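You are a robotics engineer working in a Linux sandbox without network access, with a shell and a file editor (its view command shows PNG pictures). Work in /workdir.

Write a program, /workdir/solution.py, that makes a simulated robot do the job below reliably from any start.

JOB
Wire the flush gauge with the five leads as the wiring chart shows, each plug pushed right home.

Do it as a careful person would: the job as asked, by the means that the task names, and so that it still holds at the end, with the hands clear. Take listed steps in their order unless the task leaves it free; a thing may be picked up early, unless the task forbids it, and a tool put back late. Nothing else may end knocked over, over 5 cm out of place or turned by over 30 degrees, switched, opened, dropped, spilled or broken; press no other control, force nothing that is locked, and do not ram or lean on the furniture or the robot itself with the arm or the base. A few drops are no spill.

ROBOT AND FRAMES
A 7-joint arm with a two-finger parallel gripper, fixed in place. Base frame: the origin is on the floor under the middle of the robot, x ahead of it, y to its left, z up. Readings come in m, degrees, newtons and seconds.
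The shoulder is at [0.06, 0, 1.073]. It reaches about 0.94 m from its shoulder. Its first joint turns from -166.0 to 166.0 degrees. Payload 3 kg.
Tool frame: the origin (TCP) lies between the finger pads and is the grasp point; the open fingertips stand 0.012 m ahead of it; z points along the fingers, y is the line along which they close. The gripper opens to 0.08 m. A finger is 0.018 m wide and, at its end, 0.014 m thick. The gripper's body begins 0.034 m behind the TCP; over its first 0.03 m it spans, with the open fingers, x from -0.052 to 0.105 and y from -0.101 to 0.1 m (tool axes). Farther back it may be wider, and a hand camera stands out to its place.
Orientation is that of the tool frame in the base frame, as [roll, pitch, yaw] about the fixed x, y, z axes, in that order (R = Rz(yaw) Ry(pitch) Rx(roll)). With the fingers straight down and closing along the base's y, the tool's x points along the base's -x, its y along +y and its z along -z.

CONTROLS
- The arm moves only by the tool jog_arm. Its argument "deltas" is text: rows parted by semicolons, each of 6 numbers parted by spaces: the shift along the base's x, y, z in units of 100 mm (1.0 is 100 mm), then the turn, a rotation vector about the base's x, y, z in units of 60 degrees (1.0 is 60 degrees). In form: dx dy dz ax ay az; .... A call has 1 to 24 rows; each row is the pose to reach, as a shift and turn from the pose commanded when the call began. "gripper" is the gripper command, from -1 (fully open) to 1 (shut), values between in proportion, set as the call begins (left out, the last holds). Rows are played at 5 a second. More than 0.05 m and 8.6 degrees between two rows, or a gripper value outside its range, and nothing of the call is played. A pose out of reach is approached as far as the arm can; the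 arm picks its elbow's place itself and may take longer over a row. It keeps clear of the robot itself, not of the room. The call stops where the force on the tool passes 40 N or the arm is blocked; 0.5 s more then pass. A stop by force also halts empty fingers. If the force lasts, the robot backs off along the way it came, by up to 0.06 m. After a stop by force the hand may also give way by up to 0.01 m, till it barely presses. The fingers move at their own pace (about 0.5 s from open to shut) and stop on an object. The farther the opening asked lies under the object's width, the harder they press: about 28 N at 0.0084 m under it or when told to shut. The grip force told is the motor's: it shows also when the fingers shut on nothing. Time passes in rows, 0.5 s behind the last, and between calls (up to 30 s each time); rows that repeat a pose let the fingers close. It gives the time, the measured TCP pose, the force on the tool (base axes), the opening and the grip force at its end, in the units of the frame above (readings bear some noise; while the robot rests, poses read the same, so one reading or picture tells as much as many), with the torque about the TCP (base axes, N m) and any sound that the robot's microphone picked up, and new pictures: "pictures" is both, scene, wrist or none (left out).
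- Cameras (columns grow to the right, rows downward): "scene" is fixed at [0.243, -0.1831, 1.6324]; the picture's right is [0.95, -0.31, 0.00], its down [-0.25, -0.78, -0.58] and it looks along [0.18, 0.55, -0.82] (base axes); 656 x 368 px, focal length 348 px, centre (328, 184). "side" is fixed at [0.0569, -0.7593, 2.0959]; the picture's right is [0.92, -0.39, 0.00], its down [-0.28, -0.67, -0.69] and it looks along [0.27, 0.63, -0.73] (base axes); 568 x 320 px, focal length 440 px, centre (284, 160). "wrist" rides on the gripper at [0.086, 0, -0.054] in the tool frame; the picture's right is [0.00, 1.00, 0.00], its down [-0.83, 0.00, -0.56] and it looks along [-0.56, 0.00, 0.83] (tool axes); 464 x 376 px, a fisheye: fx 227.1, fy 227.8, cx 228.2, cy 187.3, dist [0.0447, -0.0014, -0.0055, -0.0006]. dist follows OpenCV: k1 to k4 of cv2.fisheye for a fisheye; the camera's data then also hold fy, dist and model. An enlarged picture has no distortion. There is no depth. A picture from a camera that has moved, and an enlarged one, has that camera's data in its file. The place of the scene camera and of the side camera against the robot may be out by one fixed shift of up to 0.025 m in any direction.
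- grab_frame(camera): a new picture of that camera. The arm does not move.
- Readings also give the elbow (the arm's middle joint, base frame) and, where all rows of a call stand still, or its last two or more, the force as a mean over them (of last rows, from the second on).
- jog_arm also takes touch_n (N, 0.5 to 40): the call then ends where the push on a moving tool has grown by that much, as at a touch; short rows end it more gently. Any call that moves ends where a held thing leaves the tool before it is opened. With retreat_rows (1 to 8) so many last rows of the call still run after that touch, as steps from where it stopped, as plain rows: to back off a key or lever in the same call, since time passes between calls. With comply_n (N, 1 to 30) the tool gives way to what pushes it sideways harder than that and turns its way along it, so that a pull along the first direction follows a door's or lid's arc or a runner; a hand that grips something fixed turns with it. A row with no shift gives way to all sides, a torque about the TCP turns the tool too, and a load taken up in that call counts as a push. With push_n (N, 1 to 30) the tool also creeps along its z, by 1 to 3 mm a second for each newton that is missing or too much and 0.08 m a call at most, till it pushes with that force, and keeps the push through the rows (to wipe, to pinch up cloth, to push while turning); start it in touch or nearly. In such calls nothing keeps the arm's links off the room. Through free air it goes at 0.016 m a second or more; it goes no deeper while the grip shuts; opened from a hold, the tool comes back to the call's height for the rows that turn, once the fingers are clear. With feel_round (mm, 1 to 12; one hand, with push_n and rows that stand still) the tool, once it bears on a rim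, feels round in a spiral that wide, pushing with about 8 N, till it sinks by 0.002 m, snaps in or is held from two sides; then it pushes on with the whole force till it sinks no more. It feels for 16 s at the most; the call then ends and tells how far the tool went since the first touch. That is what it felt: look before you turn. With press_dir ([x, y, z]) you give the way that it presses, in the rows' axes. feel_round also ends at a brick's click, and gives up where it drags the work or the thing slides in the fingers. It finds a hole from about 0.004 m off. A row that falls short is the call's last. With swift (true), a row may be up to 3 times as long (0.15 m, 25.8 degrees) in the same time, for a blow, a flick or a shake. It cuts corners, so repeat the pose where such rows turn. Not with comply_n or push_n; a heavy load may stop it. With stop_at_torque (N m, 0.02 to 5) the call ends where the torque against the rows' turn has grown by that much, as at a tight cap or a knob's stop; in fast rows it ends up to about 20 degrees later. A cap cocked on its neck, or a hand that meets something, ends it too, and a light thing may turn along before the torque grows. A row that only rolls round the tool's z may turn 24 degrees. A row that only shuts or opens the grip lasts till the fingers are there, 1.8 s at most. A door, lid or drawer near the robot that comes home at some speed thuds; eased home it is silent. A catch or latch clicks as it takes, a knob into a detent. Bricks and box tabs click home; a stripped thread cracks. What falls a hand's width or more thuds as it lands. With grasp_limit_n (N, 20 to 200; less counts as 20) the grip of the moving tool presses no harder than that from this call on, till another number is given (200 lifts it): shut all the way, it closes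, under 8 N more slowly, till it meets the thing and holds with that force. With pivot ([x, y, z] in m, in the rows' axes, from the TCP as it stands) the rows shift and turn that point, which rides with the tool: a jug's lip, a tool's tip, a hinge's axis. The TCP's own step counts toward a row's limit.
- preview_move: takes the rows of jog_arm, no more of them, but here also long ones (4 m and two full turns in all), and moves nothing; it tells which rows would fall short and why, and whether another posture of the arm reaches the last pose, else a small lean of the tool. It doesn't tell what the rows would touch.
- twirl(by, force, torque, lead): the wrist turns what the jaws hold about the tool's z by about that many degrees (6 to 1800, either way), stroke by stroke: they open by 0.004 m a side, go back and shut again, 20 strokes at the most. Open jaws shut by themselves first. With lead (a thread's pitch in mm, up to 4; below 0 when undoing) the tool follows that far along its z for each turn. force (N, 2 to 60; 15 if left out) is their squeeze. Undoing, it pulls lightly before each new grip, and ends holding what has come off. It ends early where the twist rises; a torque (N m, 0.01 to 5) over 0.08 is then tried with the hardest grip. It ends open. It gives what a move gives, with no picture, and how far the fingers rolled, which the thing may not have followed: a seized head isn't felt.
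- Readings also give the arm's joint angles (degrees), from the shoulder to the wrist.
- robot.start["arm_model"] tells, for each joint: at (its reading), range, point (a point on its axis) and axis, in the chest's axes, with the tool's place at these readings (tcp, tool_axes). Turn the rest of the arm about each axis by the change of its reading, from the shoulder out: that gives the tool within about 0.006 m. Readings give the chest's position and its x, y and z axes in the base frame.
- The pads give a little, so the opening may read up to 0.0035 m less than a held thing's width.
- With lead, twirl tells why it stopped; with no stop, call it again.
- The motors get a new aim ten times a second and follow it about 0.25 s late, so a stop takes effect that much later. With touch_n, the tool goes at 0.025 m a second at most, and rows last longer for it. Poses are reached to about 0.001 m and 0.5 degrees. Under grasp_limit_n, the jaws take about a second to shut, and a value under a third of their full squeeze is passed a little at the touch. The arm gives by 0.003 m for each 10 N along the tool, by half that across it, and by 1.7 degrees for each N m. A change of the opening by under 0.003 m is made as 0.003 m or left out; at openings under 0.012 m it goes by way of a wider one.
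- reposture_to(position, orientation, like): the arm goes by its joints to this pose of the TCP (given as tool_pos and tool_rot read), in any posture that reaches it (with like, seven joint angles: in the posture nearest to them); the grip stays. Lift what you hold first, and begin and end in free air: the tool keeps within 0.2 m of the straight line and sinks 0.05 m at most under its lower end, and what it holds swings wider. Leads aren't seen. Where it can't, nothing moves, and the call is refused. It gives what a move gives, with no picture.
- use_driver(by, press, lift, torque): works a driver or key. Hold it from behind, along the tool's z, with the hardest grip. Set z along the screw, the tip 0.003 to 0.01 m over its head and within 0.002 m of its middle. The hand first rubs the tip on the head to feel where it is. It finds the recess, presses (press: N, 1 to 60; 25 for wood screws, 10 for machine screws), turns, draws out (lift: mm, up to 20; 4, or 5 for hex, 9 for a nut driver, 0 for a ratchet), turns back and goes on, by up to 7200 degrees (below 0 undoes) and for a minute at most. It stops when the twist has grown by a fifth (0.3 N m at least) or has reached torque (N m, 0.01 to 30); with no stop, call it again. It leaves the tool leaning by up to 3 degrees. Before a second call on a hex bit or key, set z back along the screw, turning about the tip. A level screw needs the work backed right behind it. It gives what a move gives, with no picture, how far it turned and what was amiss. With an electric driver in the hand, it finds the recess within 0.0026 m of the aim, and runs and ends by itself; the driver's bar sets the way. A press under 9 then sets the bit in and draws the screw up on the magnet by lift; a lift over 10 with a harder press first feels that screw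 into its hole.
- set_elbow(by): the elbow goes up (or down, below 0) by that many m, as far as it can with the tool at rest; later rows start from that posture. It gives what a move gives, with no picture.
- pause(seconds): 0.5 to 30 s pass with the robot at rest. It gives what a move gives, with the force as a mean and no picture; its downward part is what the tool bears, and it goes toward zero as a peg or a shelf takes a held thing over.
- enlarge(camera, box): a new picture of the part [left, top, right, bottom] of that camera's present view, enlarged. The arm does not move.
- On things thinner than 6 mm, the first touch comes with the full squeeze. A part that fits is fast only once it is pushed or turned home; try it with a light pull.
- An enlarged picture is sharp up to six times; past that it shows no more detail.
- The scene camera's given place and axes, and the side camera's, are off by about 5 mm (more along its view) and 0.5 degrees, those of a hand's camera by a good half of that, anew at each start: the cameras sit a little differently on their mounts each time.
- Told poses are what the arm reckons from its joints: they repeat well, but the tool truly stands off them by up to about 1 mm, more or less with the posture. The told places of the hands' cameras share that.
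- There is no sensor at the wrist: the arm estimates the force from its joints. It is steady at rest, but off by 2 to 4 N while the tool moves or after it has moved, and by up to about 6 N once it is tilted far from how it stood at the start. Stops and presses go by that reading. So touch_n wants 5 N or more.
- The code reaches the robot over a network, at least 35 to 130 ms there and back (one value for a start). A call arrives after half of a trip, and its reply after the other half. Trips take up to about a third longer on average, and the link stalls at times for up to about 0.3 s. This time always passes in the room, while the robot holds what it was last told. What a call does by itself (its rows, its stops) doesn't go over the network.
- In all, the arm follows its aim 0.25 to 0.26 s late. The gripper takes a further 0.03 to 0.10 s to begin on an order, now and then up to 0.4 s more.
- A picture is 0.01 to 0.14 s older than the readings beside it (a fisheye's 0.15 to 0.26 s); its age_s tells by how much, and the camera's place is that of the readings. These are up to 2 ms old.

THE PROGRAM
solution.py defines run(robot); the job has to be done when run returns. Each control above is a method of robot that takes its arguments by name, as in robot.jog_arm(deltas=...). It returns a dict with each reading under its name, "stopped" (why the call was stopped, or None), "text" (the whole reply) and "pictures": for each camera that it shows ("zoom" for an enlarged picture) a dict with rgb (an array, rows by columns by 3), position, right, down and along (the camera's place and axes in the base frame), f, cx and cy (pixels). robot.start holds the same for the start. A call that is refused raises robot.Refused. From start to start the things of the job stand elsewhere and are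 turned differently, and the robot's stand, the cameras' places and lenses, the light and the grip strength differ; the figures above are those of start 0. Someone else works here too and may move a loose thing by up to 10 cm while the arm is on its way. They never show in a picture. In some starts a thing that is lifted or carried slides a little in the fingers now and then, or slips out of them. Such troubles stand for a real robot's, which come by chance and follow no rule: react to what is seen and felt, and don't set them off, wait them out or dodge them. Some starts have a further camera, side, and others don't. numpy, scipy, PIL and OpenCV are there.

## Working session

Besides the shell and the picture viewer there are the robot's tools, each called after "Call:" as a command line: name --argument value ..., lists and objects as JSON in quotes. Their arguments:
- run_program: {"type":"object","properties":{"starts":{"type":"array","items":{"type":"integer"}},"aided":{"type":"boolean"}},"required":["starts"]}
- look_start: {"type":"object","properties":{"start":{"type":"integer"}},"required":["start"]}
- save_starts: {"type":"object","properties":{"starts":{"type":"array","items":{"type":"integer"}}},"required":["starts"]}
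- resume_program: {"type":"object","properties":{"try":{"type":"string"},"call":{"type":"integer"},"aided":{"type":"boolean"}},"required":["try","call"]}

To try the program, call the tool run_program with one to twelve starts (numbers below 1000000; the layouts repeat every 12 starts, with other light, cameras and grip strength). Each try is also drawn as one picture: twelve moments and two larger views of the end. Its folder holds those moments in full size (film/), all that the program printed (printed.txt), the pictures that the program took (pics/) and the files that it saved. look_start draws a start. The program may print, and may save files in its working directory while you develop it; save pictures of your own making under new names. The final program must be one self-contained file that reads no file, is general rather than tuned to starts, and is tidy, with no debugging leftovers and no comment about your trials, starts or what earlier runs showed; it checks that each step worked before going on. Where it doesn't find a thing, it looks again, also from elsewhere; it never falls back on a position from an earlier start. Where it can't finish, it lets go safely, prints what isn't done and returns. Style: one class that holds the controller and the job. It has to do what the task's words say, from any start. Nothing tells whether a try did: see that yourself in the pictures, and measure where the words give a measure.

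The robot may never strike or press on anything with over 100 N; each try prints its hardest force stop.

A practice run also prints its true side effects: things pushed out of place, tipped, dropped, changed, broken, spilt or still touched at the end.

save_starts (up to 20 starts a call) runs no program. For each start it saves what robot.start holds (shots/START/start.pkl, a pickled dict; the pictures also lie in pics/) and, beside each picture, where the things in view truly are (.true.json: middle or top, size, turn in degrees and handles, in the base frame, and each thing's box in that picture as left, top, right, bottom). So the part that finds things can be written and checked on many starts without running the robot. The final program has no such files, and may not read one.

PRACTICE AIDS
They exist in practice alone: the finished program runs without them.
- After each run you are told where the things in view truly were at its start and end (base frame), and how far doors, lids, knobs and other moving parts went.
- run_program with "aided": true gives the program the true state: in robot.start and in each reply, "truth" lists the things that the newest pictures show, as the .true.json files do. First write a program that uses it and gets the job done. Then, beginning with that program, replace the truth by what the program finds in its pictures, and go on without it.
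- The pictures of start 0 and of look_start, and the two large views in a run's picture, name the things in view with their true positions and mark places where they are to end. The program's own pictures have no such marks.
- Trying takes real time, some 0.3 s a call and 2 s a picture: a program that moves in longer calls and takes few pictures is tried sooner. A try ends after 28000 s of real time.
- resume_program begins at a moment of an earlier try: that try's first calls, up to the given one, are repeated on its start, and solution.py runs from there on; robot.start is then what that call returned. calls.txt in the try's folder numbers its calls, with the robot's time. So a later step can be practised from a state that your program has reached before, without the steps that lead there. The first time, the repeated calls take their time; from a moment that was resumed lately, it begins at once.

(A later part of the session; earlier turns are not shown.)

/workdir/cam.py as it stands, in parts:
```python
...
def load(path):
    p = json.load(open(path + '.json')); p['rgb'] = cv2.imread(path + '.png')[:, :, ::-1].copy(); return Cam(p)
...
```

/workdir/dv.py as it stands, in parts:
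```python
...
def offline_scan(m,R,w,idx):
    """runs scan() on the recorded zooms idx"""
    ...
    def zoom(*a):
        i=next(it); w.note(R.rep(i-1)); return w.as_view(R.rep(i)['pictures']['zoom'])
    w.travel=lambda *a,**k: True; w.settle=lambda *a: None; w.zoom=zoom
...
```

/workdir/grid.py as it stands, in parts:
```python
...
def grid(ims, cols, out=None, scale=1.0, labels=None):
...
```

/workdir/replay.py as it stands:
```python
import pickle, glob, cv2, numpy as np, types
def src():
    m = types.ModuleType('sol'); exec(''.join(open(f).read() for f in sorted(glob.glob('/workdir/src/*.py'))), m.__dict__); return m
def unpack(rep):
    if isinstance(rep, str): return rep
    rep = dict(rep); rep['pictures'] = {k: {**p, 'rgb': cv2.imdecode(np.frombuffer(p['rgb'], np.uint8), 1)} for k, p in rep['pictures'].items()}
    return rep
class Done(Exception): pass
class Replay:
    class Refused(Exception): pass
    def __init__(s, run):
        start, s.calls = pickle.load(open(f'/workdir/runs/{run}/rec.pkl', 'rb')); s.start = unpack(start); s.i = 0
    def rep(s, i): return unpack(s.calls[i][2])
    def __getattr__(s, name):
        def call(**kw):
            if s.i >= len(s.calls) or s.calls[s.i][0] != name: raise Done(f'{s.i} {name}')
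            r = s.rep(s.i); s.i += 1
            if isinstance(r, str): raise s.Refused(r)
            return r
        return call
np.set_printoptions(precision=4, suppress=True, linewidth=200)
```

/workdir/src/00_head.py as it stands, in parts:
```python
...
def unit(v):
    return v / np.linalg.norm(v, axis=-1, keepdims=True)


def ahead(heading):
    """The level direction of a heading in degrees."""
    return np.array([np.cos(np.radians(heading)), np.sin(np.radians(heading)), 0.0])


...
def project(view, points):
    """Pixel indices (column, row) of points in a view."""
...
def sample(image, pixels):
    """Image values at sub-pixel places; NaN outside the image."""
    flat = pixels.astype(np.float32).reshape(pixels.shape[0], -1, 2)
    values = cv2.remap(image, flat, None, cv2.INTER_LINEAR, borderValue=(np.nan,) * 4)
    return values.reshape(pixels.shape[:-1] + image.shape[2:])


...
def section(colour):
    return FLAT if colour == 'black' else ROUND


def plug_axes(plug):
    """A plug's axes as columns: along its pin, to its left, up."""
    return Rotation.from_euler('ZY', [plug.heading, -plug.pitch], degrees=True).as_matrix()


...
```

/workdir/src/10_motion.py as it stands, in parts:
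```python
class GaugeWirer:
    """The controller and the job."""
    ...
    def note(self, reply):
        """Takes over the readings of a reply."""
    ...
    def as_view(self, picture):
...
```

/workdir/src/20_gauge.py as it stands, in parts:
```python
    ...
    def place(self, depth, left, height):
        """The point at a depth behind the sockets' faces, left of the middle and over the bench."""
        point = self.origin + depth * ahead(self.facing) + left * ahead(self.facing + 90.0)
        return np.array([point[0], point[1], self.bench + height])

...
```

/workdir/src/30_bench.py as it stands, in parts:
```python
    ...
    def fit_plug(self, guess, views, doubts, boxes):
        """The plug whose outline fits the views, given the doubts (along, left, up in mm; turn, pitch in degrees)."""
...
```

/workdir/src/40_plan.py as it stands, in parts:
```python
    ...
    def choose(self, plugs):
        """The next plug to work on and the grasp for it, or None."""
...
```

View /workdir/runs/016_start15/film.png

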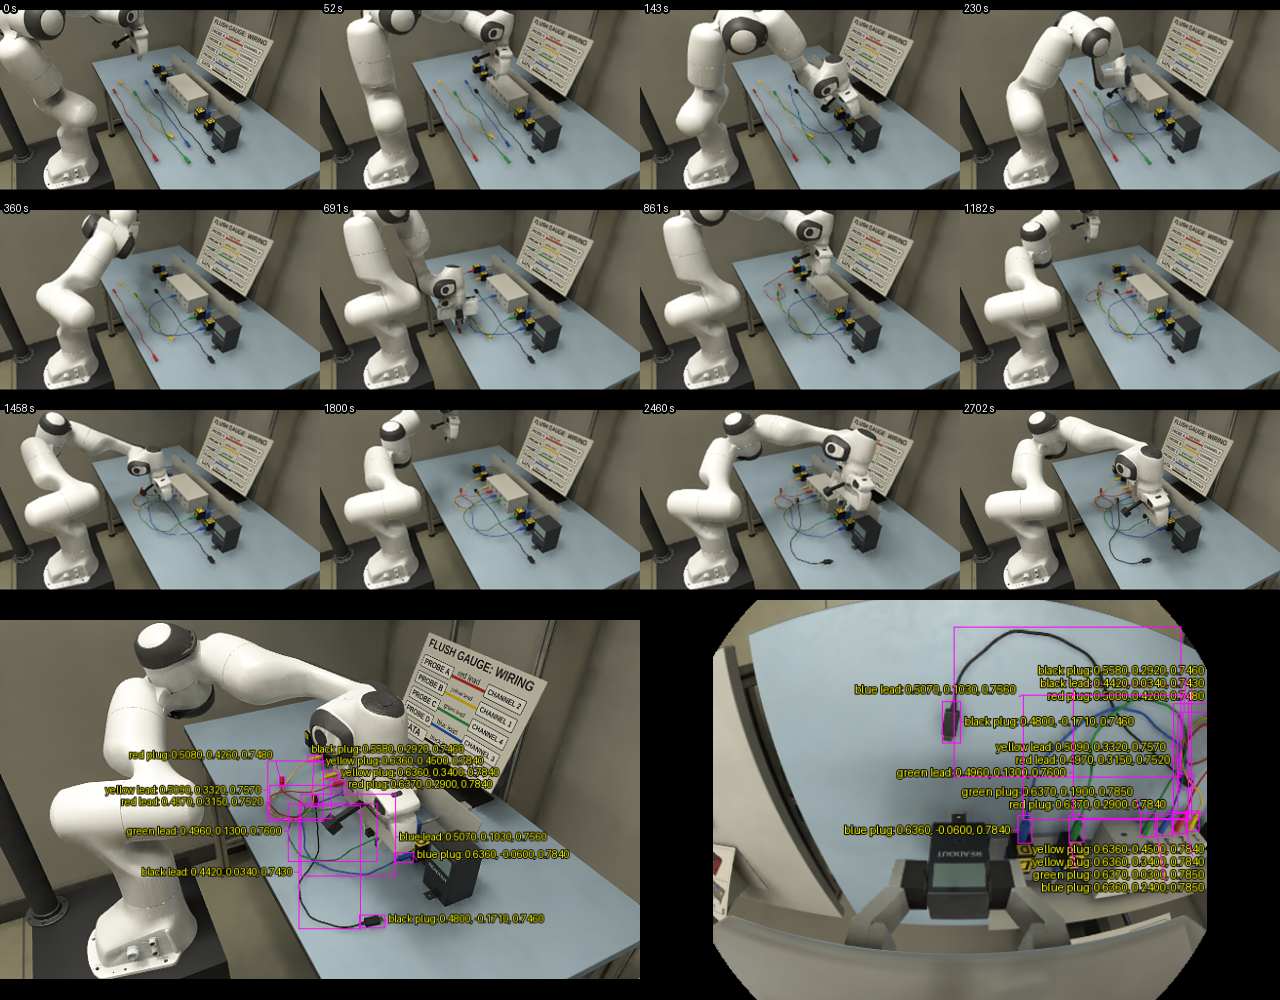

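```bash
cd /workdir && ls shots | head -30; cat > t_lay.py <<'E'
import json,glob,numpy as np
F={0:(0.555,0.39),1:(0.605,0.34),2:(0.605,0.34),5:(0.605,0.34),3:(0.655,0.24),4:(0.555,0.29),6:(0.605,0.24),7:(0.555,0.24),9:(0.555,0.24),8:(0.555,0.34),10:(0.555,0.34),11:(0.655,0.29)}
def layout(s):
    P={}
    for f in glob.glob(f'/workdir/shots/{s}/pics/*.true.json'):
        d=json.load(open(f)); d=d if isinstance(d,list) else d.get('things',d)
        for t in d:
            if 'plug' in t['name']: P[(t['name'].split()[0],tuple(t['centre']))]=t
    return P
if __name__=='__main__':
  for s in range(12):
    P=layout(s); fx,fy=F[s]
    print('L%d'%s,F[s],' '.join('%s(%d,%d,%d,z%d,t%d)'%(k[0][:3],(k[1][0]-fx)*1000,(k[1][1]-fy)*1000,(t['yaw']+270)%360-180,(k[1][2]-.74)*1000+.5,t['tilt']) for k,t in sorted(P.items(),key=lambda kv:-kv[0][1][0])))
E
python3 t_lay.py
cat > t_slide.py <<'E'
import re,glob
for r in sorted(glob.glob('/workdir/runs/016*/log.txt')):
    print(r)
    out=[]
    for l in open(r):
        if ' take ' in l and out: print('  ',' | '.join(out)); out=[]
        m=re.search(r'fit_plug.*from <(\w+) \[([^]]*)\] h(\S+) p(\S+) s0.00> TRUE \[([^]]*)\] h(\S+) t(\d+)',l)
        if m:
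            a=[float(x) for x in m[2].split()]; b=[float(x) for x in m[5].split()]
            out.append('%s %+.1f %+.1f %+.1f p%+.0f'%(m[1][:3] if not out else '',b[0]-a[0],b[1]-a[1],b[2]-a[2],int(m[7])-90-float(m[4])))
        if 'push_home' in l: out.append(l.split()[-1][0])
    print('  ',' | '.join(out))
E
python3 t_slide.py
```

```text
0
1
10
11
2
3
4
5
6
7
8
9
L0 (0.555, 0.39) gre(-19,150,81,z7,t90) bla(-25,255,83,z6,t90) blu(-43,-432,-86,z7,t90) gre(-104,-428,-89,z7,t90) blu(-107,148,87,z7,t90) bla(-132,-324,-108,z6,t90) yel(-228,-260,-90,z7,t90) yel(-234,330,91,z7,t90) red(-290,253,88,z7,t90) red(-309,-338,-92,z7,t90)
L1 (0.605, 0.34) bla(-27,301,86,z6,t90) bla(-70,-289,-94,z6,t90) blu(-78,-441,-84,z7,t90) blu(-136,147,96,z7,t90) gre(-160,-272,-87,z7,t90) gre(-195,319,93,z7,t90) yel(-217,-219,-82,z7,t90) red(-250,297,85,z7,t90) red(-301,-290,-96,z7,t90) yel(-301,364,97,z7,t90)
L2 (0.605, 0.34) bla(-24,-449,-82,z6,t90) blu(-31,311,87,z7,t90) blu(-61,-280,-93,z8,t89) gre(-93,-373,-82,z7,t90) bla(-105,135,98,z6,t90) gre(-180,212,98,z7,t90) yel(-245,-357,-90,z7,t90) yel(-247,234,90,z7,t90) red(-286,434,90,z7,t90) red(-288,-158,-90,z7,t90)
L3 (0.655, 0.24) bla(-62,137,89,z6,t90) bla(-71,-453,-91,z6,t90) blu(-77,261,86,z7,t90) blu(-117,-329,-94,z7,t90) yel(-164,-248,-66,z7,t90) gre(-168,-412,-85,z7,t90) gre(-189,174,88,z8,t88) yel(-231,327,96,z7,t90) red(-291,-340,-90,z7,t90) red(-297,250,91,z7,t90)
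L4 (0.555, 0.29) bla(-41,355,87,z6,t90) yel(-55,-156,-83,z7,t90) bla(-112,-226,-97,z6,t90) blu(-152,290,89,z7,t90) yel(-157,426,100,z7,t90) blu(-159,-301,-91,z7,t90) gre(-170,148,86,z7,t90) red(-171,-179,-84,z7,t90) gre(-218,-441,-95,z7,t90) red(-264,404,100,z7,t90)
L5 (0.605, 0.34) gre(-41,128,57,z7,t90) blu(-49,-340,-85,z7,t90) blu(-94,242,78,z7,t90) bla(-114,-260,-88,z7,t89) bla(-135,330,92,z6,t90) gre(-163,-435,-102,z7,t90) yel(-207,451,90,z7,t90) yel(-209,-140,-90,z7,t90) red(-245,-358,-88,z7,t90) red(-267,232,92,z7,t90)
L6 (0.605, 0.24) blu(-32,325,90,z7,t90) blu(-32,-265,-90,z7,t90) bla(-86,-371,-94,z6,t90) bla(-99,215,102,z6,t90) gre(-180,248,87,z7,t90) red(-191,417,79,z7,t90) gre(-212,-341,-93,z7,t90) yel(-266,-308,-95,z7,t90) yel(-290,272,121,z7,t90) red(-300,-163,-101,z7,t90)
L7 (0.555, 0.24) bla(-32,-325,-85,z6,t90) blu(-72,-424,-86,z7,t90) bla(-81,264,95,z6,t90) yel(-112,-223,-82,z7,t90) blu(-117,166,94,z7,t90) gre(-170,271,81,z8,t89) yel(-198,361,98,z7,t90) gre(-252,-315,-97,z7,t90) red(-288,-248,-89,z7,t90) red(-302,344,91,z7,t90)
L8 (0.555, 0.34) bla(-17,218,87,z6,t90) bla(-44,-372,-93,z6,t90) blu(-110,-405,-87,z7,t90) blu(-143,185,93,z7,t90) gre(-169,333,88,z7,t90) gre(-188,-258,-92,z7,t90) red(-215,433,75,z7,t90) yel(-240,-238,-90,z7,t90) yel(-263,347,90,z7,t90) red(-296,-147,-101,z7,t90)
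L9 (0.555, 0.24) gre(-32,-252,-76,z7,t90) bla(-58,-441,-89,z6,t90) bla(-66,147,91,z6,t90) gre(-148,324,101,z7,t90) blu(-155,-354,-90,z7,t90) blu(-160,237,90,z7,t90) yel(-165,403,84,z7,t90) yel(-222,-186,-96,z7,t90) red(-265,254,88,z7,t90) red(-282,-337,-92,z7,t90)
L10 (0.555, 0.34) bla(-18,363,91,z6,t90) yel(-30,-115,88,z7,t90) bla(-30,-227,-91,z6,t90) blu(-31,289,84,z7,t90) gre(-75,143,67,z7,t90) gre(-116,-438,-95,z7,t90) blu(-125,-291,-92,z7,t90) yel(-184,441,-87,z7,t90) red(-297,349,89,z7,t90) red(-309,-241,-91,z7,t90)
L11 (0.655, 0.29) blu(-33,-315,-81,z7,t90) bla(-37,153,83,z6,t90) bla(-125,-426,-99,z6,t90) gre(-143,332,85,z7,t90) red(-188,375,84,z7,t90) blu(-192,249,119,z11,t92) gre(-204,-256,-96,z7,t90) yel(-225,455,83,z7,t90) yel(-232,-110,-111,z7,t90) red(-279,-205,-92,z7,t90)
/workdir/runs/016_start13/log.txt
   blu +1.3 +0.8 +0.0 p+6 |  +1.1 +1.5 +0.9 p+6 | F |  +0.6 +1.2 +0.1 p-3 |  +0.3 +1.4 -0.4 p-3 | T
   gre +1.5 -0.6 -1.4 p+6 |  +1.8 -0.3 -1.4 p+6 | F |  +2.1 +0.1 -1.5 p+6 |  +2.0 -0.6 -1.7 p+6 | F
   bla +0.6 +0.5 +1.3 p+3 |  +0.9 +0.3 +1.5 p+3 | T
   gre +0.6 -0.1 +1.0 p+5 |  +1.2 +0.1 +0.4 p+5 | T
   yel +1.7 +0.3 +0.4 p+1 |  +1.7 +0.4 +0.2 p+1 | T
   red +1.1 +1.0 +1.7 p-0 |  +0.9 +0.8 +2.1 p-1 | T
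   gre +1.4 +0.6 -0.5 p+3 |  +1.4 -0.1 -0.1 p+4 | T
   yel +1.2 +0.0 -0.3 p+4 |  +1.6 +0.5 +0.0 p+4 | T
   red +1.1 +0.5 -0.2 p+5 |  +0.8 +0.5 -0.4 p+5 | F |  -8.9 +0.0 +4.4 p-47 |  -9.5 +0.1 +5.0 p-47 | F
   blu +1.2 +0.0 -0.9 p+4 |  +0.7 +0.2 -0.6 p+4 | T
   red +1.2 -0.2 -0.2 p+4 |  +0.7 +0.0 -0.9 p+4 | F |  +0.4 +0.5 -0.7 p+4 |  +1.0 +0.5 +0.0 p+4 | F
   red +0.6 +0.0 -0.3 p+6 |  +1.0 +0.5 -0.5 p+6 | F |  -0.3 +0.6 -0.6 p+3 |  -0.8 +0.1 -0.6 p+3 | F
   
/workdir/runs/016_start15/log.txt
   blu +1.2 +0.6 -0.2 p+8 |  +1.2 +0.8 +0.2 p+8 | F |  +1.5 +0.8 -0.5 p+6 |  +1.4 +0.8 -0.6 p+6 | T
   blu +2.4 +1.6 -0.2 p+6 |  +2.0 +1.3 -0.6 p+6 | F |  +1.1 +0.9 -1.5 p-3 |  +2.1 +1.0 -1.7 p-3 | T
   gre +1.8 +0.2 +1.3 p+3 |  +1.9 +0.2 +0.3 p+3 | T
   red +1.6 +0.1 +0.4 p+4 |  +1.4 +0.6 +0.1 p+4 | T
   yel +1.5 +0.6 +0.1 p+5 |  +1.8 +0.9 -0.9 p+6 | F |  +1.0 +0.9 -0.6 p+6 |  +1.0 +1.0 -0.8 p+5 | T
   red -0.4 +0.3 +4.3 p-3 |  +0.7 +0.6 +4.2 p-3 | F |  -0.4 +1.0 +4.4 p-3 |  -0.7 +0.5 +4.8 p-4 | F
   red +0.9 +0.0 +0.7 p+5 |  +0.6 +0.0 +0.6 p+5 | T
   yel +1.4 +1.3 -1.5 p+7 |  +2.0 +1.2 -1.3 p+7 | F |  +1.3 +0.9 -1.7 p+6 |  +0.9 +0.9 -1.8 p+6 | T
   gre +1.6 +0.6 +1.0 p+3 |  +1.6 +0.6 +0.0 p+3 | T
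   bla +4.7 +1.5 +6.4 p-25 |  +4.1 +1.0 +6.1 p-25 | F |  +3.9 +1.1 +6.7 p-26 |  +3.9 +1.0 +6.4 p-25 | F
   bla +4.6 +0.8 +6.9 p-27 |  +4.9 +1.6 +6.1 p-27 | F |  +4.9 +1.7 +6.7 p-27 |  +4.8 +1.0 +6.9 p-27 | F
   bla +4.1 -0.3 +7.1 p-25 |  +3.5 -0.5 +6.7 p-25 | F |  +4.6 +0.0 +6.3 p-25 |  +3.9 -0.6 +6.6 p-25 | F
   bla +4.9 -0.6 +6.9 p-28 |  +4.3 +0.2 +6.9 p-27 | F |  +4.9 -0.4 +6.5 p-27 |  +5.3 +0.3 +7.2 p-27 | F
/workdir/runs/016_start17/log.txt
   bla +3.6 -0.5 +3.1 p-1 |  +3.7 +0.1 +2.4 p-1 | T
   gre +0.8 -0.1 +0.4 p+4 |  +1.6 +0.1 -0.1 p+4 | T
   red +1.1 +0.3 +0.5 p+7 |  +1.6 +0.6 +0.4 p+7 | F |  +0.4 +0.3 +0.8 p+6 |  +0.9 -0.1 +0.3 p+7 | T
   yel +1.1 -0.2 +1.0 p+3 |  +1.7 -0.4 +1.2 p+3 | T
   blu -3.9 -0.2 +6.5 p+12 |  -4.0 -0.2 +6.4 p+13 | F |  -3.9 +0.7 +6.5 p+13 |  -4.6 -0.3 +6.2 p+13 | F
   blu +1.2 +0.8 -0.1 p+4 |  +1.5 +0.5 +0.1 p+3 | T
   red +3.0 +1.1 +0.4 p+5 |  +2.7 +1.3 +0.3 p+5 | F |  +0.6 +1.0 -1.2 p+4 |  +1.5 +0.5 -0.5 p+4 | F
   red +2.0 +0.7 +0.9 p+5 |  +2.3 +0.6 +1.3 p+5 | F |  -11.7 +0.6 +0.4 p-10 |  -11.7 +0.1 +1.3 p-10 | F
   red +1.5 -0.1 +0.6 p+5 |  +2.4 -0.3 +1.9 p+5 | F |  +2.3 +0.8 +1.2 p+3 |  +2.1 -0.1 +1.3 p+3 | F
   red +2.5 +0.4 +0.7 p+7 |  +2.2 +0.0 +0.8 p+7 | F |  +2.4 +0.7 +0.8 p+4 |  +2.5 +0.0 +1.0 p+4 | F
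   yel +0.6 +0.4 +2.2 p+1 |  +0.5 +0.9 +1.9 p+1 | T
   red +1.5 +1.0 +0.3 p+5 |  +1.8 +0.9 +0.1 p+6 | F |  +0.5 +1.4 +0.0 p+4 |  +1.3 +1.0 +0.0 p+4 | F
   blu +1.5 +1.6 +0.0 p+5 |  +0.6 +1.1 +0.2 p+5 | T
   gre +0.6 -1.1 -0.8 p+4 |  +0.5 -1.6 +0.0 p+4 | T
   
/workdir/runs/016_start21/log.txt
   blu +2.0 -1.1 +0.2 p+3 |  +1.9 -1.4 +0.4 p+3 | T
   yel +1.9 -0.6 -0.8 p+6 |  +2.5 -0.7 -1.7 p+6 | F |  +2.3 -0.1 -1.3 p+6 |  +2.4 +0.3 -1.6 p+6 | T
   gre +1.4 -0.3 -0.9 p+7 |  +1.7 -0.1 -1.6 p+7 | T
   blu +1.8 -0.1 -1.6 p+5 |  +2.1 -0.4 -1.7 p+5 | T
   red +0.1 -0.1 -0.4 p+3 |  +0.6 +0.3 -0.1 p+3 | T
   yel +0.8 -0.9 +0.5 p+4 |  +0.7 -1.2 +0.7 p+4 | T
   red +2.2 -0.3 -1.2 p+5 |  +2.1 +0.0 -1.8 p+5 | T
   
```

```bash
cd /workdir && python3 lg.py 016_start15 1200 1240 full | cut -c1-230; cat grid.py; cat > t_v.py <<'E'
from dv import *
import sys
run=sys.argv[1]; lo,hi=int(sys.argv[2]),int(sys.argv[3])
R=Replay(run); ims=[]
for i in range(lo,hi):
    n,kw,rep=R.calls[i]
    if n=='enlarge' and not isinstance(rep,str):
        im=R.rep(i)['pictures']['zoom']['rgb'][...,::-1].copy(); print(i,kw,im.shape); cv2.putText(im,str(i),(5,20),0,0.7,(255,255,255),2); ims.append(cv2.resize(im,(400,400)))
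while len(ims)%3: ims.append(np.zeros_like(ims[0]))
cv2.imwrite('v/a.png',np.vstack([np.hstack(ims[k:k+3]) for k in range(0,len(ims),3)]))
E
python3 t_v.py 016_start15 1203 1232
```

```text
#1202-1203 t2230 choose [<black [-196. -503. 7.3] h289.9> <G [-199.4 -493.6 15.9] h-70 l30 w0.0188 o0.027 -> -0.4>]
#1208-1208 t2246 fit_plug <black [-195.4 -501.3 1.2] h291.0 p26.2 s0.70> TRUE [-195. -501.4 6.9] h-70 t90
#1209-1212 t2254 lower None [-198.5 -491.2 16.5] F[-1.9, -2.0, 3.9] w0.0265 0.0
#1218-1218 t2262 fit_plug <black [-96.8 -399.4 74.2] h-0.1 p20.4 s0.36> TRUE [-113.2 -397.9 91.9] h1 t65
#1221-1221 t2269 fit_plug <black [-83.2 -398.6 70.6] h-1.3 p-16.2 s0.84> TRUE [-49.2 -399.8 50.9] h0 t65
  ! #1222 F [-0.8, -1.3, 0.5] q [-127, -72, 107, 118, 85, 64, -63] ['stops so far: 2, the hardest at 40 N', "stopped in row 4: the force on the tool changed by as much as was asked; the commanded pose now lies on the row's line, a
#1223-1226 t2292 holds_pull False [-48.6 -403. 67.4] F[-0.5, -1.4, 0.0] w0.0182 34.0
#1222-1226 t2292 push_home [20 5] False
#1229-1229 t2296 fit_plug <black [-86.9 -400.7 46.3] h0.3 p9.9 s0.68> TRUE [-92.2 -401.9 55.9] h0 t64
#1232-1232 t2302 fit_plug <black [-83.1 -398.2 69.8] h-1.2 p-16.3 s0.85> TRUE [-49.2 -398.8 50.9] h0 t65
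  ! #1233 F [-0.6, 0.0, 1.3] q [-128, -70, 108, 118, 84, 62, -63] ['stops so far: 2, the hardest at 40 N', "stopped in row 4: the force on the tool changed by as much as was asked; the commanded pose now lies on the row's line, as
#1234-1237 t2324 holds_pull False [-47.7 -402.8 65.] F[-0.4, 0.4, -0.2] w0.0182 34.2
#1233-1237 t2324 push_home [25 8] False
#1213-1238 plug_in TROUBLE the black plug did not go home   w 0.0182
#1238-1238 t2326 resting_place [[-0.0828 0.0001 -0.] 0]
#1238-1245 t2337 put_away None
import sys, cv2, numpy as np
def grid(ims, cols, out=None, scale=1.0, labels=None):
    ims=[cv2.imread(i) if isinstance(i,str) else i for i in ims]
    if scale!=1: ims=[cv2.resize(i,None,fx=scale,fy=scale,interpolation=cv2.INTER_CUBIC) for i in ims]
    H=max(i.shape[0] for i in ims); W=max(i.shape[1] for i in ims)
    ims=[cv2.copyMakeBorder(i if i.ndim==3 else cv2.cvtColor(i,cv2.COLOR_GRAY2BGR),0,H-i.shape[0]+2,0,W-i.shape[1]+2,0) for i in ims]
    if labels:
        for i,l in zip(ims,labels): cv2.putText(i,str(l),(3,14),0,0.5,(255,0,255),1)
    while len(ims)%cols: ims.append(np.zeros_like(ims[0]))
    g=np.vstack([np.hstack(ims[r:r+cols]) for r in range(0,len(ims),cols)])
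    if out: cv2.imwrite(out,g)
    return g
if __name__=='__main__':
    import os
    grid(sys.argv[4:],int(sys.argv[2]),sys.argv[1],float(sys.argv[3]),[os.path.basename(f)[:-4] for f in sys.argv[4:]])
1207 {'camera': 'wrist', 'box': [165, 109, 295, 239]} (464, 464, 3)
1217 {'camera': 'wrist', 'box': [177, 193, 281, 297]} (464, 464, 3)
1220 {'camera': 'wrist', 'box': [177, 193, 281, 297]} (464, 464, 3)
1228 {'camera': 'wrist', 'box': [177, 193, 281, 297]} (464, 464, 3)
1231 {'camera': 'wrist', 'box': [177, 193, 281, 297]} (464, 464, 3)
```

View /workdir/v/a.png

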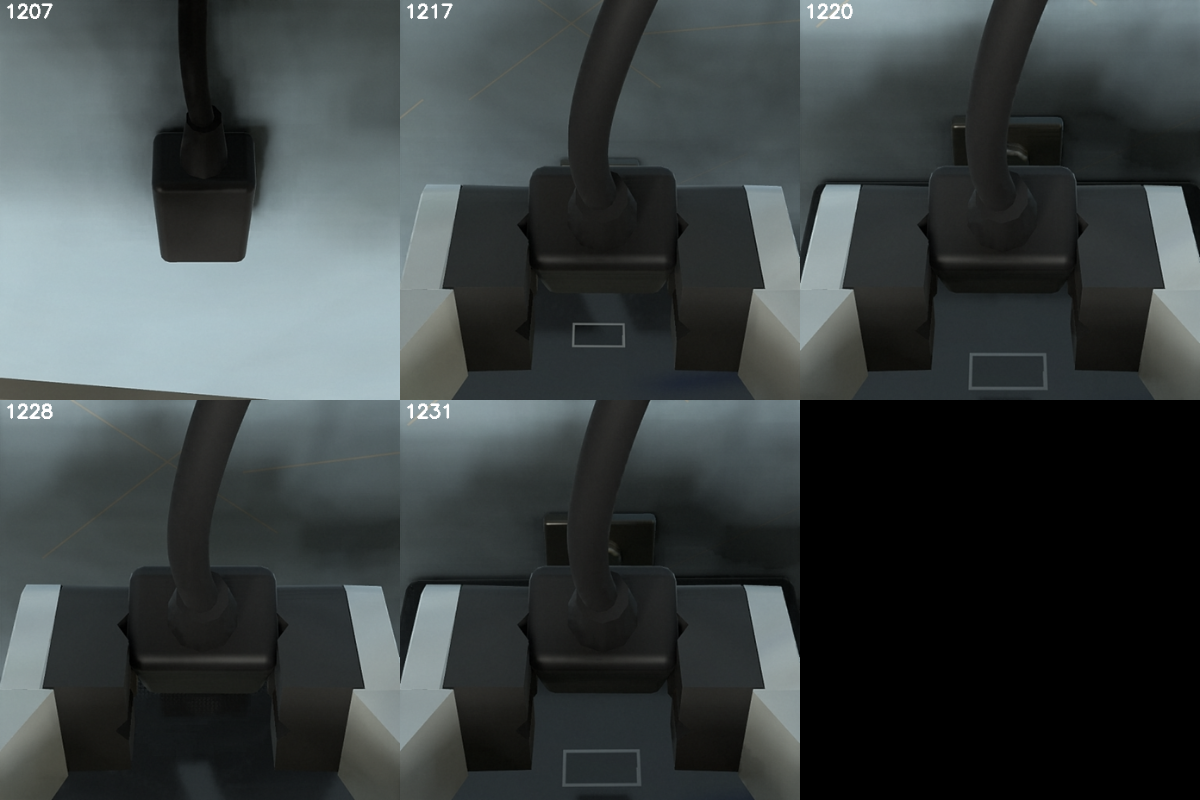

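```bash
cd /workdir && nproc; grep -h unreachable runs/016_start{13,17,21}/log.txt | sed 's/.*\] //' | cut -c1-260 | sed 's/[0-9.]\+/N/g' | sort | uniq -c | sort -rn | head -5; python3 - <<'E'
from replay import *
R=Replay('016_start21')
for k,v in R.start['arm_model'].items() if isinstance(R.start['arm_model'],dict) else enumerate(R.start['arm_model']): print(k,v)
n=0
for name,kw,rep in R.calls:
    if name=='preview_move' and 'every row' not in rep['text']:
        print(rep['text'][:900]); print({k:v for k,v in rep.items() if k!='text'}); n+=1
        if n>0: break
E
grep -n "fit_plug" runs/016_start17/log.txt | grep blue | cut -c1-220 | head -4
```

```text
2
     71 would fall short: row N, N, N, N, N (row N: joint N, N, N at its end (N is at the shoulder); short by N m and N degrees; another posture of the arm reaches the last pose)
     59 would fall short: row N, N (row N: joint N, N, N at its end (N is at the shoulder); short by N m and N degrees; another posture of the arm reaches the last pose)
     44 would fall short: row N, N, N (row N: the arm would meet the robot's body; short by N m and N degrees; another posture of the arm reaches the last pose)
     43 would fall short: row N, N, N, N, N, N (row N: joint N, N, N at its end (N is at the shoulder); short by N m and N degrees; another posture of the arm reaches the last pose)
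     42 would fall short: row N, N, N (row N: joint N, N at its end (N is at the shoulder); short by N m and N degrees; another posture of the arm reaches the last pose)
at [28.56, -40.11, 0.28, 149.98, 0.18, 70.13, 28.73]
range [[-164.0, 164.0], [-99.0, 99.0], [-164.0, 164.0], [6.0, 174.0], [-164.0, 164.0], [-33.0, 179.0], [-209.0, 119.0]]
point [[0.06, 0.0, 0.0], [0.06, 0.0, 0.0], [-0.1188, -0.0973, 0.2417], [-0.0636, -0.0668, 0.2948], [0.2776, 0.1204, 0.2419], [0.2776, 0.1204, 0.2419], [0.3548, 0.1627, 0.1349]]
axis [[0.0, 0.0, 1.0], [-0.4781, 0.8783, 0.0], [-0.5658, -0.308, 0.7648], [-0.4814, 0.8765, -0.0032], [0.8248, 0.4518, -0.34], [-0.4805, 0.877, -0.0002], [0.0, -0.0002, -1.0]]
slides [False, False, False, False, False, False, False]
tcp [0.3548, 0.1626, 0.0349]
tool_axes [[-1.0, 0.0002, 0.0], [0.0002, 1.0, -0.0002], [0.0, -0.0002, -1.0]]
would fall short: row 3, 4, 5 (row 3: the arm would meet the robot's body; short by 0.012 m and 2.0 degrees; another posture of the arm reaches the last pose)
{'stopped': None, 'would fall short': "row 3, 4, 5 (row 3: the arm would meet the robot's body; short by 0.012 m and 2.0 degrees; another posture of the arm reaches the last pose)", 'truth': [{'name': 'red lead', 'centre': [0.282, 0.198, 0.743], 'corners': [[0.274, -0.072, 0.747], [0.274, -0.072, 0.747], [0.289, 0.468, 0.747], [0.289, 0.468, 0.747]], 'top_z': 0.747}, {'name': 'red plug', 'centre': [0.29, 0.494, 0.747], 'size': [0.015, 0.015, 0.056], 'yaw': -2.0, 'tilt': 90, 'foot_top_z': [0.739, 0.755]}, {'name': 'red plug', 'centre': [0.273, -0.098, 0.747], 'size': [0.015, 0.015, 0.056], 'yaw': 178.0, 'tilt': 90, 'foot_top_z': [0.739, 0.755]}, {'name': 'yellow lead', 'centre': [0.36, 0.348, 0.743], 'corners': [[0.335, 0.08, 0.747], [0.335, 0.08, 0.747], [0.388, 0.617, 0.747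], [0.388, 0.617, 0.747]], 'top_z': 0.747}, {'name': 'yellow plug', 'centre': [0.39, 0.643, 0.747], 'size': [0.015, 0.015, 0.056], 'yaw': -6.0, 'tilt': 90, 'foot_top_z': [0.739, 0.755]}, {'name': 'yellow plug', 'centre': [0.333, 0.054, 0.747], 'size': [0.015, 0.015, 0.056], 'yaw': 174.0, 'tilt': 90, 'foot_top_z': [0.739, 0.756]}, {'name': 'green lead', 'centre': [0.458, 0.275, 0.743], 'corners': [[0.412, 0.54, 0.747], [0.517, 0.013, 0.747], [0.517, 0.013, 0.747], [0.412, 0.54, 0.747]], 'top_z': 0.747}, {'name': 'green plug', 'centre': [0.407, 0.565, 0.747], 'size': [0.015, 0.015, 0.056], 'yaw': 11.0, 'tilt': 90, 'foot_top_z': [0.739, 0.755]}, {'name': 'green plug', 'centre': [0.523, -0.012, 0.747], 'size': [0.015, 0.015, 0.056], 'yaw': -166.0, 'tilt': 90, 'foot_top_z': [0.739, 0.755]}, {'name': 'blue lead', 'centre': [0.405, 0.154, 0.749], 'corners': [[0.394, 0.418, 0.747], [0.475, -0.053, 0.775], [0.511, -0.06, 0.784], [0.394, 0.418, 0.747]], 'top_z': 0.784}, {'name': 'blue plug', 'centre': [0.396, 0.443, 0.748], 'size': [0.015, 0.015, 0.056], 'yaw': -4.0, 'tilt': 90, 'foot_top_z': [0.74, 0.755]}, {'name': 'blue plug', 'centre': [0.537, -0.06, 0.784], 'size': [0.015, 0.015, 0.056], 'yaw': -90.0, 'tilt': 92, 'foot_top_z': [0.775, 0.793]}, {'name': 'black lead', 'centre': [0.494, 0.093, 0.742], 'corners': [[0.489, 0.361, 0.746], [0.497, -0.175, 0.746], [0.497, -0.175, 0.746], [0.489, 0.361, 0.746]], 'top_z': 0.746}, {'name': 'black plug', 'centre': [0.489, 0.387, 0.746], 'size': [0.019, 0.013, 0.055], 'yaw': 1.0, 'tilt': 90, 'foot_top_z': [0.74, 0.753]}, {'name': 'black plug', 'centre': [0.497, -0.201, 0.746], 'size': [0.019, 0.013, 0.055], 'yaw': -179.0, 'tilt': 90, 'foot_top_z': [0.74, 0.753]}], 'pictures': {}}
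84:#267-267 t552 cpu0.9 fit_plug  <blue [-151.8  269.1    4.8] h32.4 p1.6 s0.95> from <blue [-151.   270.     7.3] h30.0 p0.0 s0.76> TRUE [-154.5  268.5    8.5] h-147 t90
88:#277-277 t568 cpu0.4 fit_plug  <blue [-117.3   -0.2   86.1] h0.1 p-2.4 s0.99> from <blue [-118.6   -0.1   85. ] h0.1 p-0.4 s0.00> TRUE [-122.5   -0.3   91.5] h-155 t102
89:#280-280 t575 cpu0.5 fit_plug  <blue [-52.7  -0.3  46.6] h0.0 p-1.3 s0.99> from <blue [-53.4  -0.1  45.1] h0.0 p0.1 s0.00> TRUE [-57.4  -0.3  51.5] h-154 t103
92:#288-288 t603 cpu0.5 fit_plug  <blue [-71.6  -5.2  52.2] h-0.3 p-2.5 s0.99> from <blue [-72.5  -5.   51. ] h-0.4 p0.0 s0.00> TRUE [-76.4  -4.3  57.5] h-154 t103
```

```bash
cd /workdir && cat > t_prof.py <<'E'
from dv import *
import cProfile,pstats,re
m=src()
def state(m,run):
    R=Replay(run); R.i=0
    w=m.GaugeWirer(R)
    l=[l for l in open(f'/workdir/runs/{run}/log.txt') if l.startswith('STATE')][0]
    v=[float(x) for x in l.split()[1:]]
    w.origin=np.array(v[:3]); w.facing=v[3]; w.bench=v[2]-0.045; w.camera_shift=np.array(v[4:7]); w.camera_turn=np.array(v[7:10])
    w.wiring={'red': (0.32, 0.05), 'yellow': (0.21, 0.1), 'green': (-0.21, -0.05), 'blue': (-0.3, 0.0), 'black': (-0.1, -0.4)}
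    return R,w
if __name__=='__main__':
    R,w=state(m,'016_start15')
    idx=[i for i in range(29,41) if R.calls[i][0]=='enlarge']
    pr=cProfile.Profile(); pr.enable()
    plugs=offline_scan(m,R,w,idx); w.reachable=lambda g: True; w.choose(plugs)
    pr.disable(); pstats.Stats(pr).sort_stats('tottime').print_stats(14)
E
python3 t_prof.py | cut -c1-150 | tail -22
```

```text
         520919 function calls in 23.800 seconds

   Ordered by: internal time
   List reduced from 269 to 14 due to restriction <14>

   ncalls  tottime  percall  cumtime  percall filename:lineno(function)
     1296    8.940    0.007    8.940    0.007 {matchTemplate}
    50213    4.693    0.000    4.693    0.000 {method 'reduce' of 'numpy.ufunc' objects}
    24180    1.922    0.000    6.281    0.000 <string>:200(<genexpr>)
        8    1.067    0.133    1.356    0.169 <string>:203(rays_meet)
     4985    0.721    0.000    1.094    0.000 <string>:364(in_gauge)
        4    0.705    0.176    0.705    0.176 <string>:72(project)
        6    0.512    0.085    0.513    0.085 <string>:91(plane_grid)
     2418    0.390    0.000    0.512    0.000 <string>:66(attitude)
     2418    0.285    0.000    0.811    0.000 <string>:677(hand_points)
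     2418    0.272    0.000    8.610    0.004 <string>:683(room)
    20402    0.237    0.000    0.277    0.000 <string>:57(ahead)
       34    0.217    0.006    0.217    0.006 {distanceTransform}
        4    0.194    0.049    0.294    0.074 <string>:101(chroma)
    40543    0.160    0.000    0.160    0.000 {built-in method numpy.array}
```

```bash
cd /workdir && cat > t_v.py <<'E'
from dv import *
import sys
ims=[]
for a in sys.argv[1:]:
    run,idx=a.split(':'); R=Replay(run)
    for i in map(int,idx.split(',')):
        while R.calls[i][0]!='enlarge': i-=1
        im=R.rep(i)['pictures']['zoom']['rgb'][...,::-1].copy(); cv2.putText(im,str(i),(5,20),0,0.7,(255,255,255),2); ims.append(cv2.resize(im,(400,400)))
grid(ims,3,'v/a.png')
E
python3 t_v.py 016_start15:46,56,59,244,254,257 016_start17:267,277,280
```

```text
(no output)
```

View /workdir/v/a.png

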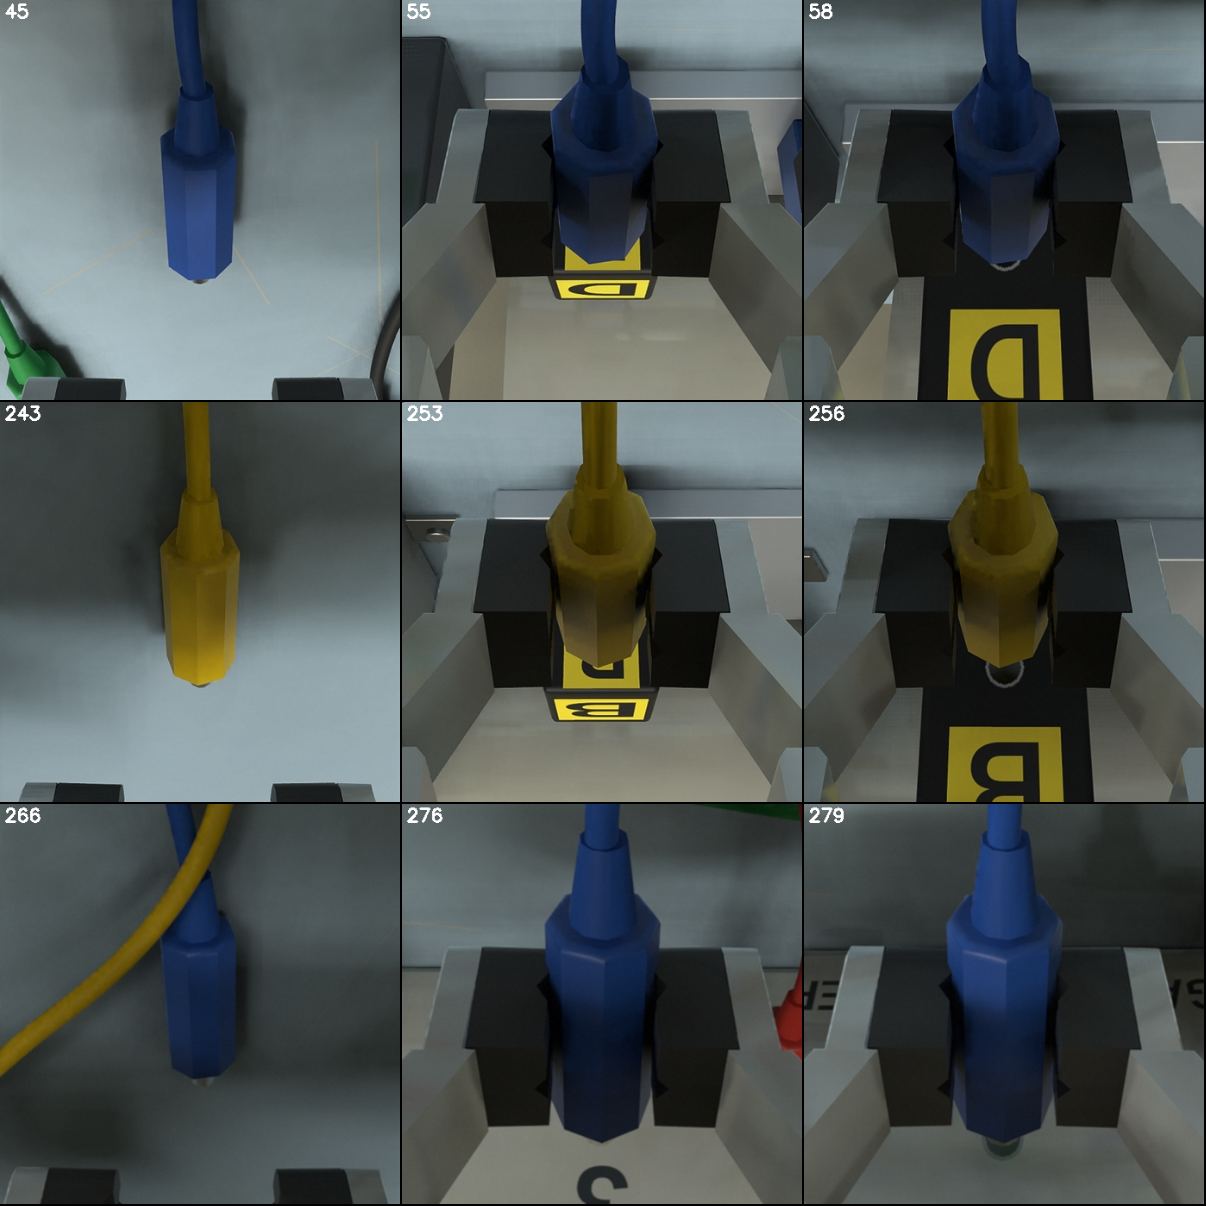

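```bash
cd /workdir && cat > mkset.py <<'E'
# collect hover and in-hand zooms with truth
from t_prof import *
import re,pickle,sys
out=[]
for run in ['016_start13','016_start15','016_start17','016_start21']:
    R,w=state(m,run)
    for l in open(f'runs/{run}/log.txt'):
        mm=re.match(r'#(\d+)-.*fit_plug.*from <(\w+) \[([^]]*)\] h(\S+) p(\S+) s(\S+)> TRUE \[([^]]*)\] h(\S+) t(\d+)',l)
        if not mm: continue
        i=int(mm[1])-1; w.note(R.rep(i-1)); v=w.as_view(R.rep(i)['pictures']['zoom']); v.rgb=v.rgb.astype(np.uint8)
        g=np.array([float(x) for x in mm[3].split()])/1000
        t=min([t for t in R.calls[i][2]['truth'] if 'plug' in t['name']],key=lambda t:np.linalg.norm(np.array(t['centre'])-w.place(*g)))
        out.append(dict(run=run,i=i,view=vars(v),colour=mm[2],middle=w.place(*g),heading=float(mm[4]),pitch=float(mm[5]),hand=mm[6]=='0.00',truth=t,bench=w.bench))
pickle.dump(out,open('set16.pkl','wb')); print(len(out),sum(o['hand'] for o in out))
E
python3 mkset.py
cat > t_edge.py <<'E'
from dv import *
import pickle,itertools,sys
from types import SimpleNamespace as NS
m=src(); globals().update({k:v for k,v in vars(m).items() if not k.startswith('__')})
DIM=dict(half=0.0175,r=0.0072,fw=0.0094,fh=0.0065,rel=0.012,r0=0.0044,r1=0.003)
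def parts(colour):
    angles=np.radians(np.arange(0,360,15)); circle=np.c_[np.zeros(len(angles)),np.cos(angles),np.sin(angles)]
    sec=(DIM['fw'],DIM['fh']) if colour=='black' else (DIM['r'],DIM['r'])
    ring=np.sign(circle)*abs(circle)**(0.2 if colour=='black' else 1.0)*(0.0,*sec); al=np.array([1.0,0,0]); H=DIM['half']
    return np.r_[ring+H*al,ring-H*al], np.r_[circle*DIM['r0']-H*al,circle*DIM['r1']-(H+DIM['rel'])*al]
def outline(plug,view):
    """points (plug axes) on the outline and their normals in the picture"""
    ps=parts(plug.colour); pix=[project(view,plug.middle+p@plug_axes(plug).T).astype(np.float32) for p in ps]
    hulls=[cv2.convexHull(p,returnPoints=False)[:,0] for p in pix]
    P,N=[],[]
    for k in (0,1):
        h=np.r_[hulls[k],hulls[k][:1]]; arc=np.r_[0,np.cumsum(np.linalg.norm(np.diff(pix[k][h],axis=0),axis=1))]
        for s in np.arange(0,arc[-1],6.0):
            j=np.searchsorted(arc,s,'right')-1; f=(s-arc[j])/(arc[j+1]-arc[j]); a,b=h[j],h[j+1]
            q=pix[k][a]*(1-f)+pix[k][b]*f
            if cv2.pointPolygonTest(pix[1-k][hulls[1-k]],tuple(map(float,q)),False)<0:
                P.append(ps[k][a]*(1-f)+ps[k][b]*f); N.append(unit(pix[k][b]-pix[k][a])[::-1]*(1,-1))
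    return np.array(P),np.array(N)
def edges(view,c=0.03):
    image=cv2.GaussianBlur(np.log(view.rgb+6.0),(0,0),1.2)
    gy,gx=np.gradient(image,axis=(0,1))
    J=np.stack([(gx*gx).sum(2),2*(gx*gy).sum(2),(gy*gy).sum(2)],-1); g=np.sqrt(J[...,:1]+J[...,2:])
    return J/(g*(g+c)+1e-9)
def fit(guess,view,spans,c=0.03,prior=0.02):
    E=edges(view,c); spans=np.array(spans,float); best=guess; total=np.zeros(5)
    for scale,blur in ((1.0,3.0),(0.3,1.5),(0.1,0.5)):
        P,N=outline(best,view); W=np.c_[N[:,0]**2-0.5*N[:,1]**2,1.5*N[:,0]*N[:,1],N[:,1]**2-0.5*N[:,0]**2]
        ch=np.array(list(itertools.product(*[np.linspace(-s,s,17 if scale==1 else 11) if s else [0.0] for s in spans*scale])))
        turns=Rotation.from_euler('ZY',np.c_[best.heading+ch[:,3],-best.pitch-ch[:,4]],degrees=True).as_matrix()
        mids=best.middle+ch[:,:3]@plug_axes(best).T*0.001
        pix=project(view,mids[:,None]+P@turns.transpose(0,2,1))
        sc=(np.nan_to_num(sample(cv2.GaussianBlur(E,(0,0),blur),pix))*W).sum(2).mean(1)
        k=(sc-prior*(((total+ch)/np.maximum(spans,1e-9))**2).sum(1)).argmax(); total+=ch[k]
        best=NS(colour=guess.colour,middle=mids[k],heading=best.heading+ch[k,3],pitch=best.pitch+ch[k,4],score=sc[k])
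    return best
D=pickle.load(open('set16.pkl','rb'))
def case(o):
    v=NS(**o['view']); v.rgb=v.rgb.astype(np.float32)
    t=o['truth']; h=o['heading']; T=np.array(t['centre'])+0.0015*ahead(h)
    return v,NS(colour=o['colour'],middle=o['middle'].copy(),heading=h,pitch=o['pitch']),T
def draw(v,p):
    im=v.rgb[...,::-1].astype(np.uint8).copy(); P,N=outline(p,v)
    for q in project(v,p.middle+P@plug_axes(p).T): cv2.circle(im,tuple(int(round(x)) for x in q),1,(255,0,255),-1)
    return im
if __name__=='__main__':
    ims=[]
    for half in (0.0175,0.017,0.0165,0.016):
      DIM['half']=half; rows=[]
      for o in D:
        if o['hand']: continue
        v,g,T=case(o); g.middle[2]=0.74+section(g.colour)[1]-0.0003
        p=fit(g,v,(7,7,0,10,0)); e=(p.middle-T)@plug_axes(p)*1000
        rows.append((o['colour']=='black',*e,(p.heading-o['truth']['yaw'])%180-90,p.score))
        if half==0.0175: ims.append(draw(v,p))
      rows=np.array(rows)
      for b in (0,1): r=rows[rows[:,0]==b,1:]; print(half,b,len(r),r.mean(0),r.std(0),r[:,-1].min())
    grid(ims[::3][:16],4,'v/a.png',0.65)
E
time python3 t_edge.py
```

```text
187 136
0.0175 0 41 [-0.4348 -0.4552 -0.8049 -0.2768  0.697 ] [1.1238 0.5858 0.5934 1.0148 0.045 ] 0.5528437797397836
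0.0175 1 10 [ 0.8093 -0.1132 -1.5     9.395   0.5652] [ 3.1526  1.2028  2.1471 26.3442  0.144 ] 0.3338377969351523
0.017 0 41 [-0.0975 -0.4672 -0.8049 -0.2488  0.7268] [1.0184 0.5872 0.5934 0.8594 0.0468] 0.5526330821984999
0.017 1 10 [ 0.9379 -0.1511 -1.5     9.565   0.5924] [ 2.6703  1.2294  2.1471 26.5639  0.1712] 0.3133477033985463
0.0165 0 41 [-0.0606 -0.4674 -0.8049 -0.2195  0.7427] [0.9229 0.5922 0.5934 0.9846 0.0489] 0.5551981237813718
0.0165 1 10 [ 0.8926 -0.1765 -1.5     9.225   0.6169] [ 2.6035  1.2498  2.1471 26.5306  0.1936] 0.3138077609623359
0.016 0 41 [-0.0351 -0.4669 -0.8049 -0.1366  0.7305] [0.9273 0.5815 0.5934 0.653  0.0421] 0.5914293871738131
0.016 1 10 [ 1.0747 -0.2093 -1.5     9.16    0.62  ] [ 2.1576  1.1382  2.1471 26.5771  0.1993] 0.30424286075655455
real	1m11.018s
user	1m1.922s
sys	0m8.955s
```

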